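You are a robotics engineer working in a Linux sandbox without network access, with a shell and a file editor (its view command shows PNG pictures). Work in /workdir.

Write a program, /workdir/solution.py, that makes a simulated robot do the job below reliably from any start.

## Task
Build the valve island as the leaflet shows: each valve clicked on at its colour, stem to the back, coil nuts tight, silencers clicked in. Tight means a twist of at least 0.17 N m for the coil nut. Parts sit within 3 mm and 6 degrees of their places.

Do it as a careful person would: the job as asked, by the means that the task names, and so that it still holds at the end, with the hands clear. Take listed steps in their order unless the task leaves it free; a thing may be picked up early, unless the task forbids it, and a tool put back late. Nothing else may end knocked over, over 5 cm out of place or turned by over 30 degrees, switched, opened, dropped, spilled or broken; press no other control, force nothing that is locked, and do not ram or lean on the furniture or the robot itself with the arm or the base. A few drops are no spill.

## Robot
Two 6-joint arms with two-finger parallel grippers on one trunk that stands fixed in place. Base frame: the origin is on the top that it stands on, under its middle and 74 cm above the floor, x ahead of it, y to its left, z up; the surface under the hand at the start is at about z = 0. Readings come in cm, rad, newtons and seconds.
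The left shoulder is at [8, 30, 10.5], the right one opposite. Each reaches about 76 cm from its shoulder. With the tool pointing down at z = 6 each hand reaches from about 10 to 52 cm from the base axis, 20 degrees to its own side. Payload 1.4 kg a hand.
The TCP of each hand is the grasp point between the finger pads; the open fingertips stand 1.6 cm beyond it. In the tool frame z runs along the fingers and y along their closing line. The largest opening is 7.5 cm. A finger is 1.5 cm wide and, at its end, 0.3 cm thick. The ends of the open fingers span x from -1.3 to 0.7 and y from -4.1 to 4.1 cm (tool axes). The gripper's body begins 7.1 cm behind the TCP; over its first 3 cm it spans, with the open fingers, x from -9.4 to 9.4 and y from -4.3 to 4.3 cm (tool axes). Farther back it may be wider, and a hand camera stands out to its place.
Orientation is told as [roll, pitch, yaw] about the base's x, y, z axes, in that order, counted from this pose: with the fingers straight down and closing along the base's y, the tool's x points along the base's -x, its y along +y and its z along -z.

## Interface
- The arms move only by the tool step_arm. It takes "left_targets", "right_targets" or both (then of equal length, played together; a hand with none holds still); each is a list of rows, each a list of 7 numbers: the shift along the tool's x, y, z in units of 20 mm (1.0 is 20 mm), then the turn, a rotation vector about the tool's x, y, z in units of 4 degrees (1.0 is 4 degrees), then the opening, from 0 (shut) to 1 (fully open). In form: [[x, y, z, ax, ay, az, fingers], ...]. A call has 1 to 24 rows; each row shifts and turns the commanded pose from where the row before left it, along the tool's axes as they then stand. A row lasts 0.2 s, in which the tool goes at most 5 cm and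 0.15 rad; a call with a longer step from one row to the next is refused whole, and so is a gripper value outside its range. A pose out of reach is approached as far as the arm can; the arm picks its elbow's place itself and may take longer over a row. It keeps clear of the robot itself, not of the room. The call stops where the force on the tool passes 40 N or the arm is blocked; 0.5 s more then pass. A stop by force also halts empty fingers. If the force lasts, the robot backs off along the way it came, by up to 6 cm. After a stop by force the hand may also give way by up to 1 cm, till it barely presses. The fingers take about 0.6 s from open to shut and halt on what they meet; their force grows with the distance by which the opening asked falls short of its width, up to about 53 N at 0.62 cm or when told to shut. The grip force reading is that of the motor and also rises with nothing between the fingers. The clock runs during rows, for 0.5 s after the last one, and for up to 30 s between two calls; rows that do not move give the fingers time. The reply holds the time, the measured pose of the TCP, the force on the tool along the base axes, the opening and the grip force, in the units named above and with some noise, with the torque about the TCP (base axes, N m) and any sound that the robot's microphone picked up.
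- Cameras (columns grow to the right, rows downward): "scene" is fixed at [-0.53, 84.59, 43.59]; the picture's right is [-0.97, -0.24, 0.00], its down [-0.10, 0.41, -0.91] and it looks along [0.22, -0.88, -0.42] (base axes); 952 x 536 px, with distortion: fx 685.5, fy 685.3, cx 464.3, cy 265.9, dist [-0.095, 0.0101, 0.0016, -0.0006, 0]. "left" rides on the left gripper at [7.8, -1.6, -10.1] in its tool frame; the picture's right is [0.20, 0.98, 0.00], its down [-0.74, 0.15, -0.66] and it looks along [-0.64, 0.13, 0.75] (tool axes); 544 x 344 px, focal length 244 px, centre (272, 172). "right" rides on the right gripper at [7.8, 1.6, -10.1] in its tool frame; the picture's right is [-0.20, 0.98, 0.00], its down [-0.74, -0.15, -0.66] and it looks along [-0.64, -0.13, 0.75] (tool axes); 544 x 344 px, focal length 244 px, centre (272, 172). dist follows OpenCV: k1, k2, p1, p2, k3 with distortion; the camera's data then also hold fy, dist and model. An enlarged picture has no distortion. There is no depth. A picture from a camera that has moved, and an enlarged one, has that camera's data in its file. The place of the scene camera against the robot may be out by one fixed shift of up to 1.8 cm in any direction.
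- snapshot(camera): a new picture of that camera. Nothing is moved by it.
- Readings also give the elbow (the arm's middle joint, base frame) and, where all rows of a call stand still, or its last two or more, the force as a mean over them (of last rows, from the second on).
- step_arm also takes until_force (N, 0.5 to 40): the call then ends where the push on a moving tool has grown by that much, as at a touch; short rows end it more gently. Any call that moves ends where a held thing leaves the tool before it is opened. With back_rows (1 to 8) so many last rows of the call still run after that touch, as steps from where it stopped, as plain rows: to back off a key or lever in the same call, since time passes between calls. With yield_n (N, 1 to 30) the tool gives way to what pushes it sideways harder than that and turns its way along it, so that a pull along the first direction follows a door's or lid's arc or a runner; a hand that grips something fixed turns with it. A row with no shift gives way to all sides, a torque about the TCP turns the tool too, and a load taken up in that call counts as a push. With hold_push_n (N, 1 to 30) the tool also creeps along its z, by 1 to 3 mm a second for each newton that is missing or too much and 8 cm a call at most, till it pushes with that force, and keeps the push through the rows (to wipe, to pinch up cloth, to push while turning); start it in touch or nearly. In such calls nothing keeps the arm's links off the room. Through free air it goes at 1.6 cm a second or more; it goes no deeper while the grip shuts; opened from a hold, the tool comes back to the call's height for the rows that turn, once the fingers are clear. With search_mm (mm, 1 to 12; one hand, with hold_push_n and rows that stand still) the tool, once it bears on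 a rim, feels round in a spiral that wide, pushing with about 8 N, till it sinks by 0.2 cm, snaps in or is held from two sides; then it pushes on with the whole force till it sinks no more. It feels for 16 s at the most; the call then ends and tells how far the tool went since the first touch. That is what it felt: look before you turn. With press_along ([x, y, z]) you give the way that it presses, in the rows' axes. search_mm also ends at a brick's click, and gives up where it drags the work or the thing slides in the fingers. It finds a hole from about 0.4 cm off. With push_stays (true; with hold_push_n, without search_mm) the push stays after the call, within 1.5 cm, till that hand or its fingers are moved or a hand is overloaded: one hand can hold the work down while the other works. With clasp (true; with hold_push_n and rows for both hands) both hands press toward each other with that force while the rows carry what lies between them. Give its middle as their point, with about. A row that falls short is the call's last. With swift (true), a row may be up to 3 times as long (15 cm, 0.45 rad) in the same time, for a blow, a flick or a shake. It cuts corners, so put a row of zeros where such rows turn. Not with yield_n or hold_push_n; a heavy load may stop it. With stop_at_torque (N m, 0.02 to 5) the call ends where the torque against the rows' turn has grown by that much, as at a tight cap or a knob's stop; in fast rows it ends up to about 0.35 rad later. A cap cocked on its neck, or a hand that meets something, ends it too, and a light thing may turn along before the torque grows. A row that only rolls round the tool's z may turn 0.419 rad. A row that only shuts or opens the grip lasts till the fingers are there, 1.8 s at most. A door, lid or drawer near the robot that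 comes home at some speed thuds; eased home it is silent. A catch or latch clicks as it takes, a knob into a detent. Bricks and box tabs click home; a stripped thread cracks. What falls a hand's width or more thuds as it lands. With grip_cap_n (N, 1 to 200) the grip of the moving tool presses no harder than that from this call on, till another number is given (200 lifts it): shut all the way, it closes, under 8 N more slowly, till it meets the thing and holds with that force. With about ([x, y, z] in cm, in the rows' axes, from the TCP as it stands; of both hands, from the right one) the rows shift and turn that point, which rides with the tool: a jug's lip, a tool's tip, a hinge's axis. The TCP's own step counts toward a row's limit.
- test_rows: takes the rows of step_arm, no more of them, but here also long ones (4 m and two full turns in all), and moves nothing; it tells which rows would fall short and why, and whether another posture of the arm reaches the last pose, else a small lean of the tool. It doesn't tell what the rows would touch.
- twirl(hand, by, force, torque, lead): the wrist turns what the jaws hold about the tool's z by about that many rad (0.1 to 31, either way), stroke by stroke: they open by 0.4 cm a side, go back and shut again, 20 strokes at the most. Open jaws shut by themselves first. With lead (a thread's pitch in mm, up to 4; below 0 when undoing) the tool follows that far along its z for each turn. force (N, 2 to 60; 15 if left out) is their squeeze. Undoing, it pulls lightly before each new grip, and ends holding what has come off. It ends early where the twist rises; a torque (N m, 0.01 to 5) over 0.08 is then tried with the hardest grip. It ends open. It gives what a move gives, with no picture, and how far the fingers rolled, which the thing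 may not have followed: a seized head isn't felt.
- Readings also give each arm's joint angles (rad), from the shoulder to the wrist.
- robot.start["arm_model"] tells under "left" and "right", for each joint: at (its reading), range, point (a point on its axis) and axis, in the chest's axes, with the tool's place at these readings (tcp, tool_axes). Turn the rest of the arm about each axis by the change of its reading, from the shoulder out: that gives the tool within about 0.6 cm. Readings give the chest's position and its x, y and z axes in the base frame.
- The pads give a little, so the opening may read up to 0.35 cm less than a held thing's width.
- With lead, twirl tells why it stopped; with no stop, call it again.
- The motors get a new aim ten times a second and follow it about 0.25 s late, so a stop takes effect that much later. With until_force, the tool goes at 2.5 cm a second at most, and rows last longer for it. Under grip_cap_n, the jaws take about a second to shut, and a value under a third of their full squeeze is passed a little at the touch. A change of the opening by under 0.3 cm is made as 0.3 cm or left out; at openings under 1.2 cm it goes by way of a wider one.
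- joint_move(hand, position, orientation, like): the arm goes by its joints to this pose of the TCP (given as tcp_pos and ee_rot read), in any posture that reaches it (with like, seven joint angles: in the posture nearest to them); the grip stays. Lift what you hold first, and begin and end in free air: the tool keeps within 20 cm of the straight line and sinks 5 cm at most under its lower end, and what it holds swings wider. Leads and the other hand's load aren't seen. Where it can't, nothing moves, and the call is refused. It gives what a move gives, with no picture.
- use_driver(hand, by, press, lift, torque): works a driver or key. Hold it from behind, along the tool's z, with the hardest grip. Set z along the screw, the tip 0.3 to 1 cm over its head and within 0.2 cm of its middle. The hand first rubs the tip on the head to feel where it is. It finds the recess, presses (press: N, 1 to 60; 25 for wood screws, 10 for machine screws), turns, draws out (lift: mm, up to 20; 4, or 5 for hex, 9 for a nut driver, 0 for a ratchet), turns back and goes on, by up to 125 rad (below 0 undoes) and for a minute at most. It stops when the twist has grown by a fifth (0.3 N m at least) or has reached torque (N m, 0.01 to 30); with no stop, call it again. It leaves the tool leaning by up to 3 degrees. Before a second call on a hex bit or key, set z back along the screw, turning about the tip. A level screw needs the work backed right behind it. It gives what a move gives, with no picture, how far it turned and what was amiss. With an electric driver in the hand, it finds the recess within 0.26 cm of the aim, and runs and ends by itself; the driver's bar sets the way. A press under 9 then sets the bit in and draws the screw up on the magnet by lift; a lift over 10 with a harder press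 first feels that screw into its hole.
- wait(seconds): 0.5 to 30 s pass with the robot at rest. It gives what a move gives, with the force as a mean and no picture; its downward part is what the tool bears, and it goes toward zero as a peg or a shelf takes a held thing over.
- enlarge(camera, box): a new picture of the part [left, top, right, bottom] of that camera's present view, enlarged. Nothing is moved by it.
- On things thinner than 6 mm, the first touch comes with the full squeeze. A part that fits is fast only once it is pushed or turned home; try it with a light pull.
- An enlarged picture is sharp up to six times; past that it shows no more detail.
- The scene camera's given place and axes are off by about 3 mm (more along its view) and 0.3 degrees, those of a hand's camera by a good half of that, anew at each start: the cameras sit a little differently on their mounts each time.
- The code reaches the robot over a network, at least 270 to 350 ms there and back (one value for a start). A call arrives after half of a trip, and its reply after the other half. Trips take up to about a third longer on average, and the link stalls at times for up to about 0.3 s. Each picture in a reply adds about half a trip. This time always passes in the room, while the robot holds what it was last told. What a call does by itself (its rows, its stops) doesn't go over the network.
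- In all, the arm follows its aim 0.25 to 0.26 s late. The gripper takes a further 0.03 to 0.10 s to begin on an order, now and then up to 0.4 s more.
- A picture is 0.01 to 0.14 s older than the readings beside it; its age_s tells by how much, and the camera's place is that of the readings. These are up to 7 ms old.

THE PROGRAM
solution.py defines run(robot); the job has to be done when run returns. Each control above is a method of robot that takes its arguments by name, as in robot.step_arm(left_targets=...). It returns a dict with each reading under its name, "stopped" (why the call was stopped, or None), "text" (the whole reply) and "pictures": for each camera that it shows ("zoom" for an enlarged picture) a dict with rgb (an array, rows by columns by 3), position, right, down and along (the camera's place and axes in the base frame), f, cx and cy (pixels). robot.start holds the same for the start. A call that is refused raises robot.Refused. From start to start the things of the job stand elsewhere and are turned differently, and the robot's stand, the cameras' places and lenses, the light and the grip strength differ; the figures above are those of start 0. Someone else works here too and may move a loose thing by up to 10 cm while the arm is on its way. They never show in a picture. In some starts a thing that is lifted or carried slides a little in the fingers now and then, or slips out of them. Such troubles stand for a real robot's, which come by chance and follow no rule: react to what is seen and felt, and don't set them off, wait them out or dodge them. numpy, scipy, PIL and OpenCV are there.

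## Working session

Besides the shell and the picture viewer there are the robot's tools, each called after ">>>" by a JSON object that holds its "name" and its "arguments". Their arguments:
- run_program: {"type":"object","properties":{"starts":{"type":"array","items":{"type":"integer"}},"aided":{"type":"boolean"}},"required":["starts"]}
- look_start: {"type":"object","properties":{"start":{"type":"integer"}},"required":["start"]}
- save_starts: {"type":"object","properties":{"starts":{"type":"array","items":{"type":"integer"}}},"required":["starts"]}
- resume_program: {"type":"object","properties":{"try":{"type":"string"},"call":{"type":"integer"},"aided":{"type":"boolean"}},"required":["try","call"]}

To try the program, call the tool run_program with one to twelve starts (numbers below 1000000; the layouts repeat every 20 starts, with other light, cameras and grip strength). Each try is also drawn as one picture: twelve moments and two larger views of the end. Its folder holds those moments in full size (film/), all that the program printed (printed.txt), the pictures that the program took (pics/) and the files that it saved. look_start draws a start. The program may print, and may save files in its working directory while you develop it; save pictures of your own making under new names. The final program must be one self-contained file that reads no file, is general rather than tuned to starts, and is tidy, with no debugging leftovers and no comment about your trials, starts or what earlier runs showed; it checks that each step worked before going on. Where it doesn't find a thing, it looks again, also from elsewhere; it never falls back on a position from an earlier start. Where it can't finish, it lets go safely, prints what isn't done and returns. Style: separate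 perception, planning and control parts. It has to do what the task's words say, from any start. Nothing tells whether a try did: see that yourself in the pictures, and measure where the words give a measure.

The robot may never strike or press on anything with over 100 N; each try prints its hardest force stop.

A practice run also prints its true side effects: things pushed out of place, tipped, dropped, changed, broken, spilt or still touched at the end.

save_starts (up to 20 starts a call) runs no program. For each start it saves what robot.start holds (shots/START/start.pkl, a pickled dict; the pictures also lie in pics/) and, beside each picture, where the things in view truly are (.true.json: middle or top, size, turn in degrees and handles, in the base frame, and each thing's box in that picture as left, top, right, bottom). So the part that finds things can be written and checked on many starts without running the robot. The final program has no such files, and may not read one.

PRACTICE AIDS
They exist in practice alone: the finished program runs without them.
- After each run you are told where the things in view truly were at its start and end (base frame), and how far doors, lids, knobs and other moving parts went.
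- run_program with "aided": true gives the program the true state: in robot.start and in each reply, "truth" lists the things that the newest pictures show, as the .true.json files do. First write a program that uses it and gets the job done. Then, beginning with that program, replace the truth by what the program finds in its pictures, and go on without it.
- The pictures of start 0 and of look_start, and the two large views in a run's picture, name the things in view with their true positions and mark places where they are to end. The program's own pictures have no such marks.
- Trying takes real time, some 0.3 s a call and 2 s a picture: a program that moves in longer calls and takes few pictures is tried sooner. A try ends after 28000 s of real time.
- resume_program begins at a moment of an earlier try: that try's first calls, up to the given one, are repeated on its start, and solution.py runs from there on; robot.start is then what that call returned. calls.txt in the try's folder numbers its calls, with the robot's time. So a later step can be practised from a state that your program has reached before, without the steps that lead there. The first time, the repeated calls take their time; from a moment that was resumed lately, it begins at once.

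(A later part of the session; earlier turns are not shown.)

```bash
cd /workdir; cat src/e_scene.py; cat src/b_models.py
```

```text
# ======================================================================================
# Perception: the scene as it is known from all pictures
# ======================================================================================

GOOD_PART, FAIR_PART, GOOD_MANIFOLD, GOOD_FINGERS = 0.55, 0.4, 0.55, 0.6
WORK_ZONE = 34
LOOKS = {"brass": ["brass", "glare"]}


class Part:
    """A part. While it is held, grip is its pose in the tool's frame and width is the fingers' opening.

    It needs a regrasp if it would not go on from that grip, or if its label could not be seen where it lay.
    Once it is mounted, seat is its y on the manifold; it is home when it has clicked, and firm when that is checked.
    """

    def __init__(self, kind, pose, quality):
        self.kind, self.pose, self.quality = kind, pose, quality
        self.grip, self.width, self.needs_regrasp, self.mishaps = None, None, False, 0
        self.seat, self.home, self.firm = None, False, False
        self.turns, self.proud, self.label = 0.0, 0.0, np.zeros(len(CUBE))

    @property
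    def mounted(self):
        return self.seat is not None

    @property
    def middle(self):
        return moved(self.pose, self.kind.body)

    @property
    def label_known(self):
        """Whether a coil's pose beats all its turns; which way up it is does not count while the label faces down."""
        rivals = np.delete(self.label, [0, CUBE_FLIPPED] if self.pose[2, 0] > 0.7 else [0])
        return self.label[0] - rivals.max() > 1.2

    def weigh_label(self, shot, others):
        """Adds a picture's evidence on how a coil is turned, and gives it the likeliest pose."""
        self.label += coil_evidence(shot, self.pose, others, self.mishaps)
        best = CUBE[self.label.argmax()]
        self.pose = self.pose @ best
        self.label = self.label[[np.abs(CUBE - best @ turn).sum((1, 2)).argmin() for turn in CUBE]]

    def upset(self):
        """Notes a mishap, after which the part may lie in any way."""
        self.mishaps, self.label = self.mishaps + 1, np.zeros(len(CUBE))


class Clutter:
    """What else stands on the table: wherever no picture has shown the bare mat, or a known thing, behind a place."""

    CELL = 0.5
    LEVELS = np.array([0.3, 1.0, 2.0, 3.5, 5.0, 7.0, 9.0, 11.0, 13.0])

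    def __init__(self):
        axes = [np.arange(low, high, self.CELL) for low, high in zip(FIELD_LOW, FIELD_HIGH)]
        self.upright = np.stack(np.meshgrid(*axes, self.LEVELS, indexing="ij"), -1).astype(np.float32)
        self.leaning = self.upright + np.outer(self.LEVELS / LEAFLET_SLOPE, X).astype(np.float32)
        self.unseen = np.ones((2, *self.upright.shape[:3]), bool)
        self._field = None

    def carve(self, shot, known, held=()):
        mat = cv2.morphologyEx((shot.colours.like("mat") > 0.5).astype(np.uint8), cv2.MORPH_OPEN, round_kernel(5))
        tape = (shot.colours.like("yellow") > 0.3) & cv2.dilate(mat, round_kernel(21))
        floor = cv2.morphologyEx(mat | tape | shot.covered(known), cv2.MORPH_CLOSE, round_kernel(5))
        floor = (floor > 0) & ~shot.covered(shot.hand_bodies() + list(held))
        for points, unseen in zip((self.upright, self.leaning), self.unseen):
            pixels = shot.pixels(points[unseen])
            free = shot.view.inside(pixels)
            free[free] = floor[tuple(pixels[free, ::-1].astype(int).T)]
            unseen[unseen] = ~free
        self._field = None

    def heights(self):
        """Columns where something may stand, and slopes where a leaflet may lean."""
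        columns = np.r_[0, self.LEVELS[1:], self.LEVELS[-1] + 1][np.cumprod(self.unseen[0], axis=2).sum(2)]
        columns = ndimage.grey_opening(columns, size=(2, 2))
        leaning = ndimage.binary_opening(self.unseen[1].all(2), np.ones((3, 16)))
        leaning[:int((24 - FIELD_LOW[0]) / self.CELL)] = False
        columns[ndimage.binary_dilation(leaning, np.ones((11, 3)))] = 0
        behind = np.cumsum(np.cumsum(leaning, axis=0) > 0, axis=0) * self.CELL
        return np.where(behind > 0, np.minimum(behind * LEAFLET_SLOPE, 27), columns)

    def distance(self, points):
        if self._field is None:
            heights = self.heights()[..., None]
            empty = (np.arange(64) * self.CELL > heights) | (heights == 0)
            self._field = (ndimage.distance_transform_edt(empty) * self.CELL - 0.25).astype(np.float32)
        index = (points - np.r_[FIELD_LOW, 0]) / self.CELL
        return ndimage.map_coordinates(self._field, index.T, order=1, mode="nearest")


class Scene:
    def __init__(self, calibration):
        self.calibration = calibration
        self.colours, self.manifold_shape, self.rack = None, None, None
        self.parts, self.clutter, self.last_seen = [], Clutter(), {}

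    @property
    def manifold(self):
        return self.calibration.manifold()

    def fixtures(self):
        return [(self.manifold_shape, self.manifold)] + ([] if self.rack is None else [(RACK, self.rack)])

    def bodies(self, without=None):
        """The known things, but for the table and for what is held."""
        return self.fixtures() + [(p.kind.shape, p.pose) for p in self.parts if p is not without and p.grip is None]

    def surroundings(self, shot, without=None):
        """Everything that shows in a shot, but for one part."""
        held = [(p.kind.shape, shot.tool @ p.grip) for p in self.parts if p.grip is not None and p is not without]
        return shot.hand_bodies() + self.bodies(without) + held + [(TABLE, np.eye(4))]

    def loose(self, kind):
        return [p for p in self.parts if p.kind is kind and not p.mounted]

    def missing(self, kind):
        return NEEDED[kind] - sum(p.kind is kind for p in self.parts)

    def forget(self, part, place, fallen):
        """Notes that a part is lost near a place."""
        self.parts.remove(part)
        self.last_seen[part.kind] = (place, fallen)

    def fit_held(self, shot, part):
        """A held part's pose in the tool's frame: near where it was, unless it fits clearly better farther off."""
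        def fitted(swung, shift, swing, turn):
            grip = frame(PAD, about(1, swung * DEG)) @ frame(-PAD) @ part.grip
            lever = adjoint(inverse(grip))
            doubt = lever @ spread((shift, 0.12, shift), np.array([turn, swing, turn]) * DEG) @ lever.T
            return fit_part(shot, part.kind.shape, shot.tool @ grip, doubt, others)

        def worth(fit):
            """A fit counts for less if it explains less of the picture than the best so far."""
            return fit.quality * min(1, fit.area / (best.area + 1)) ** 3

        others = self.surroundings(shot, part)
        best = fitted(0, 0.15, 1.5, 0.8)
        for starts, ranges, gain in (([0], (0.4, 7, 1.5), 0.04), ([0], (0.9, 16, 3), 0.04),
                                     ([20, -20, 40, -40, 60, -60], (0.6, 9, 2), 0.08)):
            if ranges[0] < 0.5 or best.quality < 0.74:
                fit = max((fitted(swung, *ranges) for swung in starts), key=worth)
                best = fit if worth(fit) > best.quality + gain else best
        log("  grip", "q %.2f share %.2f" % (best.quality, best.share), to_step(inverse(shot.tool) @ best.pose @ inverse(part.grip)) * (1, 1, 1, 57, 57, 57))  #dev
        show(shot, best, part.kind.name)  #dev
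        return inverse(shot.tool) @ best.pose if best.quality > FAIR_PART else part.grip

    def fit_slid(self, shot, part):
        """The pose in the tool's frame of a part that has slid down in the fingers and hangs by some other piece."""
        others = self.surroundings(shot, part)
        starts = [shifted(shot.tool @ part.grip, -drop * Z) for drop in range(4)]
        fit = max((fit_leaning(shot, part.kind, start, others) for start in starts), key=lambda fit: fit.quality)
        show(shot, fit, part.kind.name)  #dev
        log("  slid", "q %.2f" % fit.quality, truth_of(part, fit.pose))  #dev
        return inverse(shot.tool) @ (fit.pose if fit.quality > FAIR_PART else shifted(shot.tool @ part.grip, -1.5 * Z))

    def fit_seated(self, shot, part):
        """Fits a part that has been let go at a seat: on its guides, unless it fits clearly better off them."""
        def fitted(turn, doubt):
            return fit_part(shot, part.kind.shape, seat @ frame(0.2 * Z, about(2, turn * DEG)), doubt, others)

        seat, others = self.manifold @ part.kind.seated(part.seat), self.surroundings(shot, part)
        on_guides = spread((0.04, 0.04, 0.35), (DEG, DEG, 3 * DEG))
        guided, loose = fitted(0, on_guides), fitted(0, spread((0.4, 0.4, 0.5), 7 * DEG))
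        if part.kind is COIL and guided.quality < 0.65:
            spun = max((fitted(turn, on_guides) for turn in range(-40, 41, 10) if turn), key=lambda fit: fit.quality)
            guided = spun if spun.quality > guided.quality + 0.1 else guided
        fit = loose if loose.quality > guided.quality + 0.06 else guided
        show(shot, fit, part.kind.name)  #dev
        log("  off seat", part.kind.name, "q %.2f %.2f share %.2f" % (guided.quality, loose.quality, fit.share), to_step(inverse(seat) @ fit.pose) * (1, 1, 1, 57, 57, 57), truth_of(part, fit.pose))  #dev
        fit.quality *= fit.share > 0.3
        return fit

    def off_seat(self, shot, part, fit):
        """Takes in a fit of a part at a seat. Returns the part's small step from the seat."""
        part.pose = fit.pose
        if part.kind is COIL:
            part.weigh_label(shot, self.surroundings(shot, part))
        step = to_step(inverse(self.manifold @ part.kind.seated(part.seat)) @ part.pose)
        return step * (1, 1, 1, 1, 1, not part.kind.round)

    def sight_fingers(self, shot):
        """Fits the hand's own open fingers, and learns from that how its camera sits. Tells whether they were seen."""
        lever = adjoint(self.calibration.mount(shot.hand))
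        doubt = lever @ spread((0.25, 0.25, 0.5), 0.5 * DEG) @ lever.T
        fit = fit_model(shot.view, shot.camera, finger_outline(shot.width), shot.tool, doubt, [])
        show(shot, fit, "fingers")  #dev
        log("fingers", shot.hand, "q %.2f" % fit.quality, to_step(inverse(shot.tool) @ fit.pose) * (1, 1, 1, 57, 57, 57))  #dev
        if fit.quality > GOOD_FINGERS:
            self.calibration.learn_mount(shot.hand, inverse(shot.camera) @ fit.pose, fit.covariance)
        return fit.quality > GOOD_FINGERS

    def find_manifold(self, shots):
        """Looks for the manifold by its tabs and takes in the best sight of it."""
        lever = adjoint(frame((-3.4, 0, DECK)))
        doubt, sights = lever @ spread((0.3, 0.3, 0.8), (4 * DEG, 4 * DEG, 2 * DEG)) @ lever.T, []
        for shot in shots:
            others = shot.hand_bodies() + [(TABLE, np.eye(4))]
            for pose, order in manifold_guesses(shot):
                if self.colours in (None, order):
                    fit = fit_model(shot.view, shot.camera, manifold_shape(order), pose, doubt, others)
                    if fit.quality > GOOD_MANIFOLD and fit.count > 100:
                        sights.append((fit.quality * math.sqrt(fit.count), fit, shot, order))
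        if not sights:
            return False
        _, fit, shot, order = max(sights, key=lambda sight: sight[0])
        if self.colours is None:
            self.colours, self.manifold_shape = order, manifold_shape(order)
            self.calibration.state[:3] = *fit.pose[:2, 3], math.atan2(fit.pose[1, 0], fit.pose[0, 0])
        self._learn(shot, fit)
        return True

    def sight_manifold(self, shot):
        """Fits the manifold where it is expected, and learns from that where the camera is."""
        doubt = 6 * self.calibration.doubt(shot.hand, shot.q)
        island, members = self.manifold_shape, [self.manifold_shape]
        for part in self.parts:
            if part.firm and part.kind in VALVES.values():
                island = island.joined(part.kind.shape, part.kind.seated(part.seat))
                members.append(part.kind.shape)
        others = [body for body in self.surroundings(shot) if body[0] not in members]
        fit = fit_model(shot.view, shot.camera, island, self.manifold, doubt, others)
        show(shot, fit)  #dev
        if fit.quality > GOOD_MANIFOLD and fit.count > 80:
            self._learn(shot, fit)
        return shot.sighted is not None

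    def _learn(self, shot, fit):
        seen = inverse(shot.camera) @ fit.pose
        self.calibration.learn(shot.hand, shot.q, seen, fit.covariance)
        shot.sighted = self.calibration.blend(shot.hand, shot.q, seen, fit.covariance)
        for part in self.parts:
            if part.firm:
                part.pose = self.manifold @ part.kind.seated(part.seat)

    def _ways(self, kind, shot, place, fallen):
        """The ways in which a part that is seen at a place may rest, each with the height of what carries it."""
        at_rack = kind is GASKET if self.rack is None else self._off_rack(place) < 2.5
        levels = {0.0}
        if fallen:
            firm = [(p.kind.shape, p.pose) for p in self.parts if p.mounted] + self.fixtures()
            for height, offset in itertools.product((1.5, 3.5, 7), (0 * X, X, -X, Y, -Y)):
                depth = cast(firm, shot.on_level(shot.pixels(place), height)[0] + offset + 10 * Z, -Z[None])[0][0]
                levels |= {round(height + 10 - depth, 1)} if 9.5 < depth < 12.5 else set()
        ways = {(n, level) for n in range(len(kind.rests) if fallen else kind.usual) for level in levels}
        if kind is SILENCER or (kind is GASKET and at_rack):
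            ways.discard((0, 0.0))
        if at_rack and kind.stored:
            ways.add((0, kind.stored))
        return sorted(ways)

    def _judge(self, kind, pose, shots):
        """Fits a guess in the first shot and checks it in the two others that show it best."""
        def fitted(shot, start, shift, yaw):
            return fit_part(shot, kind.shape, start, resting_doubt(start, shift, yaw), self.surroundings(shot))

        fits = [fitted(shots[0], pose, 0.25, 7 * DEG)]
        pose, middle = fits[0].pose, moved(fits[0].pose, kind.body)
        if fits[0].quality < 0.7 * GOOD_PART or fits[0].share < 0.5:
            return 0.0, pose
        corners = moved(pose, kind.shape.solids[0].corners)
        showing = [s for s in shots[1:] if s.sees(corners).mean() > 0.8]
        showing.sort(key=lambda s: np.linalg.norm(s.camera[:3, 3] - middle))
        fits += [fit for fit in (fitted(s, pose, 0.2, 4 * DEG) for s in showing[:2]) if fit.share > 0.6]
        places = np.array([moved(fit.pose, kind.body) for fit in fits])
        qualities = np.array([fit.quality for fit in fits])
        mean = np.average(places, axis=0, weights=qualities ** 2 + 1e-9)
        scatter = np.linalg.norm(places - mean, axis=1).mean()
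        return (qualities.mean() + qualities.max()) / 2 - 0.3 * max(0, scatter - 0.12), shifted(pose, mean - middle)

    def identify(self, kinds, place, shots, fallen):
        """The part that best explains a patch of colour in the first shot, or None."""
        others, found = self.surroundings(shots[0])[:-1], []
        for kind in kinds:
            for pose, way in resting_guesses(shots[0], kind, place, self._ways(kind, shots[0], place, fallen), others):
                quality, pose = self._judge(kind, pose, shots)
                found.append(Part(kind, pose, quality - (way >= kind.usual) * (0.22 if kind is NUT else 0.04)))
        best = max(found, key=lambda part: part.quality, default=None)
        return best if best and best.quality > GOOD_PART else None

    def search(self, shots, wanted=tuple(NEEDED), near=None, fallen=False):
        """Looks in shots for the wanted parts that are missing: in the work zone, or round a place."""
        hidden = [shot.covered(self.surroundings(shot), but=("mat", "white", "deck", "mirror")) for shot in shots]
        for colour in dict.fromkeys(kind.colour for kind in wanted if self.missing(kind) > 0):
            kinds = [kind for kind in NEEDED if kind.colour == colour]
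            seeds = [(shot, place) for shot, mask in zip(shots, hidden) for look in LOOKS.get(colour, [colour])
                     for place in patches(shot, look, mask) if self._may_lie_at(place, near)]
            seeds.sort(key=lambda seed: np.linalg.norm(seed[0].camera[:3, 3] - seed[1]))
            found, refused = [], []
            for shot, place in seeds:
                ray = unit(place - shot.camera[:3, 3])[None]
                if (np.isfinite(cast([(p.kind.shape, p.pose) for p in found], shot.camera[:3, 3], ray)[0][0])
                        or sum(np.linalg.norm(place - other) < 2 for other in refused) >= 4):
                    continue
                part = self.identify(kinds, place, [shot] + [s for s in shots if s is not shot], fallen)
                if part and self._has_room(part):
                    found.append(part)
                else:
                    refused.append(place)
            for part in sorted(found, key=lambda p: -p.quality):
                if self.missing(part.kind) > 0 and self._has_room(part):
                    part.mishaps = int(fallen)
                    self.parts.append(part)
                    for shot in shots if part.kind is COIL else ():
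                        part.weigh_label(shot, self.surroundings(shot, part))

    def _has_room(self, part):
        """Whether the core of a part that was found lies outside all known things."""
        body, corners = part.kind.body, part.kind.shape.solids[0].corners
        core = moved(part.pose, np.vstack([body, (body + corners) / 2]))
        return all(shape.distance(moved(inverse(pose), core)).min() > -0.05 for shape, pose in self.bodies())

    def _may_lie_at(self, place, near):
        """Whether one of the job's parts may be at a place: in the work zone, or where the mat has been bare."""
        x, y, _ = moved(inverse(self.manifold), place)
        ours = (abs(y) < WORK_ZONE and x < 29) or self.clutter.distance(place[None])[0] > 0.5
        return ours and np.linalg.norm(place[:2]) > 5 and (near is None or np.linalg.norm(place - near) < 16)

    def _find_rack(self, shots):
        """Fits the rack under the gaskets that it holds, and drops those that it turns out not to hold."""
        sights, raised = [], [p for p in self.loose(GASKET) if p.pose[2, 3] > 1]
        for gasket, post in itertools.product(raised, POSTS):
            pose = frame(gasket.pose[:3, 3] * (1, 1, 0), self.manifold[:3, :3]) @ frame(-Y * post)
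            for shot in sorted(shots, key=lambda s: -s.sees(moved(pose, RACK.skin[::10])).mean())[:2]:
                doubt = resting_doubt(pose, 0.3, 2 * DEG)
                fit = fit_model(shot.view, shot.camera, RACK, pose, doubt, self.surroundings(shot))
                sights.append((fit.quality * math.sqrt(fit.count), fit.quality, fit.pose))
        _, quality, pose = max(sights, key=lambda sight: sight[0], default=(0, 0, None))
        if quality > 0.45:
            self.rack = pose
            self.parts = [p for p in self.parts if p not in raised or self._off_rack(p.middle) < 0.7]

    def _off_rack(self, place):
        return RACK.distance(moved(inverse(self.rack), place[None]))[0]

    def take_stock(self, shots):
        """Finds the rack and the parts in shots of the whole table, and notes what else stands on it."""
        self.search(shots, [GASKET])
        self._find_rack(shots)
        for _ in range(2):
            self.search(shots)
        self.carve(shots)

    def carve(self, shots):
        for shot in shots:
            held = [(p.kind.shape, shot.tool @ p.grip) for p in self.parts if p.grip is not None]
            self.clutter.carve(shot, self.bodies(), held)


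# ======================================================================================
# Models of the things. Each has its origin at the middle of its foot, z up and x to the back.
# ======================================================================================

COLOURS = ("red", "yellow", "blue")
STATIONS = (5.8, 0.0, -5.8)
PORTS = (10.85, -10.85)
DECK = 2.6
PIN_PITCH, PIN_HEIGHT = 2.1, 1.2
GASKET_HEIGHT = 0.4
VALVE_HEIGHT, STEM_X, STEM_TOP = 3.0, 1.0, 6.7
VALVE_TOP = DECK + GASKET_HEIGHT + VALVE_HEIGHT
COIL_HEIGHT, NUT_HEIGHT = 2.8, 1.3
SPIGOT, SILENCER_HEIGHT = 1.4, 5.0
POSTS, POST_TOP = (6.0, 0.0, -6.0), 1.4
SOCKETS, SOCKET_FLOOR = (-12.0, -17.0), 0.4
LEAFLET_SLOPE = 1.9
FINGER_TIP, PAD, FULL_OPENING, SHUT = 1.6, 0.9 * Z, 7.5, 0.4


def manifold_shape(colours):
    solids = [box("metal", (-3.6, 3.6), (-12.4, 12.4), (0, DECK)),
              box("metal", (-1.6, 1.6), (-14.4, 14.4), (0, 0.4), weight=0),
              cylinder("any", (-3.6, PORTS[0], 1.5), 0.8, 2.0, -X, weight=0)]
    solids += [cylinder("steel", (0, y, 0.4), 0.6, 0.6, weight=0) for y in (13.5, -13.5)]
    marks = [disc("any", (0, y, DECK), 0.65) for y in PORTS]
    for y, colour in zip(STATIONS, colours):
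        solids += [cylinder("steel", (x, y, DECK), 0.25, PIN_HEIGHT, weight=0) for x in (-PIN_PITCH, PIN_PITCH)]
        marks += [disc("any", (x, y, DECK), 0.3) for x in (-1, 0, 1)]
        marks += [box(colour, (-3.61, -3.0), (y - 1.5, y + 1.5), (1.1, DECK + 0.01))]
    return Shape(solids, marks)


def valve_shape(colour):
    solids = [box(colour, (-2.8, 2.8), (-1.6, 1.6), (1.0, VALVE_HEIGHT), bevel=0.05),
              box("metal", (-2.8, 2.8), (-1.6, 1.6), (0, 1.0), bevel=0.05),
              cylinder("steel", (STEM_X, 0, VALVE_HEIGHT), 0.45, 2.7, rims=()),
              cylinder("steel", (STEM_X, 0, STEM_TOP - 1), 0.4, 1, rims=(0.97,))]
    for y in (0.8, -0.8):
        solids += [cylinder("any", (-2.0, y, VALVE_HEIGHT), 0.48, 0.35, weight=0),
                   cylinder("any", (-2.0, y, VALVE_HEIGHT + 0.35), 0.42, 0.43, side="black", rims=(1,))]
    return Shape(solids)


def finger_outline(width):
    """The ends of both fingers in the tool's frame, just as the hand's camera sees them."""
    pad = [(0.59, 0, 1.47), (-0.62, 0, 1.47), (-3.81, 0, -2.8), (0.62, 0, -3.8)]
    back = [(0.59, 0.28, 1.47), (0.6, 0.76, -1.24), (0.62, 1.81, -3.8)]
    tip = np.array([pad[0], pad[1], back[0], back[1], (0.6, 0, -1.24), (-2.6, 0, -1.24)])
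    blade = np.array([pad[1], pad[2], back[1], back[2], pad[3], (0.6, 0, -1.24)])
    return Shape([polytope("finger", (corners + Y * width / 2) * (1, sign, 1), lines) for sign in (1, -1)
                  for corners, lines in ((tip, [(0, 1), (0, 2), (2, 3)]), (blade, [(0, 1), (2, 3)]))])


def finger_shape(sign):
    """The room that a finger takes up in the tool's frame, with its pad at y = 0."""
    tip = [(x, sign * y, z) for x, y, z in (
        (0.6, 0, 1.6), (0.6, 0.25, 1.6), (-0.7, 0, 1.6), (-0.7, 0.25, 1.6),
        (0.65, 0, -0.7), (0.65, 0.75, -0.7), (-2.7, 0, -0.7), (-2.7, 0.75, -0.7))]
    blade = tip[4:] + [(x, sign * y, z) for x, y, z in (
        (0.7, 0.3, -6.0), (0.7, 2.3, -6.0), (-5.6, 0.3, -4.0), (-5.6, 1.7, -4.0), (-6, 0.3, -6.0), (-6, 2.3, -6.0))]
    root = [(x, sign * y, z) for y in (0.3, 2.3) for x, z in (
        (0.7, -6.0), (0.7, -7.2), (-5.6, -4.0), (-9.4, -5.6), (-9.4, -7.2))]
    return Shape([polytope("finger", corners) for corners in (tip, blade, root)])


TABLE = Shape([box("mat", (-30, 90), (-120, 120), (-5, 0), weight=0)])
TRUNK = Shape([cylinder("any", (0, 0, 0), 5.2, 7), cylinder("any", (0, 0, 0), 3.7, 60, unit(Z - 0.25 * X))])
ARM_BASE = Shape([box("any", (-3.5, 3.5), (-10.3, 10.3), (0, 8.3))])
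RACK = Shape([box("white", (-2.4, 2.4), (-9.5, 9.5), (0, 0.6)), box("white", (-2.4, 2.4), (-19.5, -9.5), (0, 1.8))]
             + [box("white", (-1.8, 1.8), (y - 0.8, y + 0.8), (0.6, POST_TOP), weight=0) for y in POSTS],
             [disc("any", (0, y, 1.8), 0.6) for y in SOCKETS])
FINGERS = {sign: finger_shape(sign) for sign in (1, -1)}
PALM = Shape([box("finger", (-9.4, 0.8), (-4.3, 4.3), (-9.4, -6.4)),
              box("finger", (-9.3, -7.0), (-2.0, 2.0), (-11.4, -9.4)),
              cylinder("finger", (-4.4, 0, -21), 3.0, 11.6)])


def hand_bodies(tool, width):
    return [(PALM, tool)] + [(FINGERS[s], tool @ frame(Y * s * width / 2)) for s in (1, -1)]


def spins(count):
    return np.array([turned(Z * 2 * math.pi * k / count) for k in range(count)])


# Where a part belongs on the manifold: x and z; how far above that it first meets its guides, is safely on them,
# and is meant to be let go; the most that the tool may lean; and the push in N that takes it home.
Seat = collections.namedtuple("Seat", "x z entry caught drop tilt push")

# Where a part can be gripped: point, closing axis, width, how far the fingertips may pass the point, how far they
# may be off to a side, and what it costs to choose this.
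Pinch = collections.namedtuple("Pinch", "point axis width depths aside cost")


class Kind:
    """A sort of part.

    ways: the turns after which it can rest, each with the yaw after which it looks the same again
    usual: how many of these ways occur unless it has fallen
    steady: the numbers of the ways in which it may be set down
    alike: the turns about its own z that change nothing
    stored: its height above the table where the rack holds it
    """

    def __init__(self, name, colour, shape, ways, usual, steady, alike, pinches, seat, stored=None):
        self.name, self.colour, self.shape, self.stored = name, colour, shape, stored
        self.usual, self.steady = usual, steady
        self.alike, self.pinches, self.seat = spins(alike), pinches, seat
        self.round = alike > 4
        self.body = shape.solids[0].middle
        self.rests = [(self._resting(turn), period) for turn, period in ways]

    def seated(self, y, above=0.0):
        """Its pose on the manifold at a station or port."""
        return frame((self.seat.x, y, self.seat.z + above))

    def _resting(self, turn):
        R = rotation(turn)
        return frame(np.r_[-(R @ self.body)[:2], -(self.shape.corners @ R.T)[:, 2].min()], R)


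FULL, HALF, QUARTER, UPRIGHT = 2 * math.pi, math.pi, math.pi / 2, np.zeros(3)
TIPS = (UPRIGHT, X * QUARTER, -X * QUARTER, Y * QUARTER, -Y * QUARTER, X * HALF)
GASKET = Kind("gasket", "black",
              Shape([box("black", (-2.8, 2.8), (-1.5, 1.5), (0, GASKET_HEIGHT))],
                    [disc("any", (x, 0, GASKET_HEIGHT), 0.3, weight=0.3) for x in (-PIN_PITCH, -1, 0, 1, PIN_PITCH)]),
              [(UPRIGHT, HALF), (X * QUARTER, HALF)], 1, [0], 2,
              [Pinch((0, 0, 0.2), Y, 3.0, (0.1, 0.3, 0.5), 0, 0), Pinch((0, 0, 0.2), X, 5.6, (0.1, 0.3, 0.5), 0, 2.5)],
              Seat(0, DECK, PIN_HEIGHT, 0.95, 0.9, 0.45, 0), stored=POST_TOP)
VALVES = {colour: Kind(colour + " valve", colour, valve_shape(colour),
                       [(tip, FULL) for tip in TIPS[:5]], 3, range(5), 1,
                       [Pinch((0, 0, 1.6), Y, 3.2, (0.6, 1.1), 0, 0),
                        Pinch((0, 0, 1.5), X, 5.6, (0.2, 0.6, 1.1), 0.7, 0.3)],
                       Seat(0, DECK + GASKET_HEIGHT, PIN_HEIGHT - GASKET_HEIGHT, 0.55, 0, 0.3, 33))
          for colour in COLOURS}
COIL = Kind("coil", "black",
            Shape([box("black plastic", (-1.4, 1.4), (-1.4, 1.4), (0, COIL_HEIGHT))],
                  [disc("hole", (0, 0, COIL_HEIGHT), 0.56, weight=0.4), disc("hole", (0, 0, 0), 0.56, -Z, weight=0.4),
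                   box("any", (-1.41, 1.41), (-1.1, 1.1), (0.95, 1.85), weight=0),
                   box("any", (-1.1, 1.1), (-1.41, 1.41), (0.95, 1.85), weight=0)]),
            [(tip, QUARTER) for tip in TIPS], 1, range(6), 1,
            [Pinch((0, 0, 1.4), axis, 2.8, (0.3, 0.9), 0.6, 0) for axis in (X, Y)],
            Seat(STEM_X, VALVE_TOP, STEM_TOP - VALVE_HEIGHT, 0.8, 0, 0.3, 0))
CUBE = np.array([frame(COIL.body) @ turned(tip) @ spin @ frame(-COIL.body) for tip in TIPS for spin in spins(4)])
CUBE_FLIPPED = 20
NUT = Kind("coil nut", "brass",
           Shape([cylinder("polished brass", (0, 0, 0.1), 1.22, NUT_HEIGHT - 0.2, side="knurl", rims=(0,)),
                  cylinder("polished brass", (0, 0, 0), 1.125, NUT_HEIGHT, rims=(1,))],
                 [disc("any", (0, 0, NUT_HEIGHT), 0.48)]),
           [(UPRIGHT, 0), (X * QUARTER, HALF)], 1, [0], 24, [Pinch((0, 0, 0.65), Y, 2.4, (-0.15, 0.1, 0.35), 0, 0)],
           Seat(STEM_X, VALVE_TOP + COIL_HEIGHT, STEM_TOP - VALVE_HEIGHT - COIL_HEIGHT, 0.8, 0, 0.15, 22))
SILENCER = Kind("silencer", "orange",
                Shape([cylinder("sinter", (0, 0, SPIGOT + 0.57), 0.9, SILENCER_HEIGHT - SPIGOT - 0.77),
                       cylinder("sinter", (0, 0, SILENCER_HEIGHT - 0.2), 0.7, 0.199, rims=(1,), weight=0.5),
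                       cylinder("black", (0, 0, SPIGOT), 0.95, 0.57, rims=(0,)),
                       cylinder("black", (0, 0, 0), 0.5, SPIGOT)]),
                [(UPRIGHT, 0), (Y * QUARTER, FULL), (Y * HALF, 0)], 2, [1, 2], 36,
                [Pinch((0, 0, 3.5), Y, 1.8, (0.5, 1.1), 0, 0), Pinch((0, 0, 2.5), Z, 5.0, (0.2, 0.6), 0.4, 0.3)],
                Seat(0, DECK - SPIGOT, SPIGOT, 0.7, 0, 0.95, 33), stored=SOCKET_FLOOR)
NEEDED = {GASKET: 3, **{kind: 1 for kind in VALVES.values()}, COIL: 3, NUT: 3, SILENCER: 2}
```

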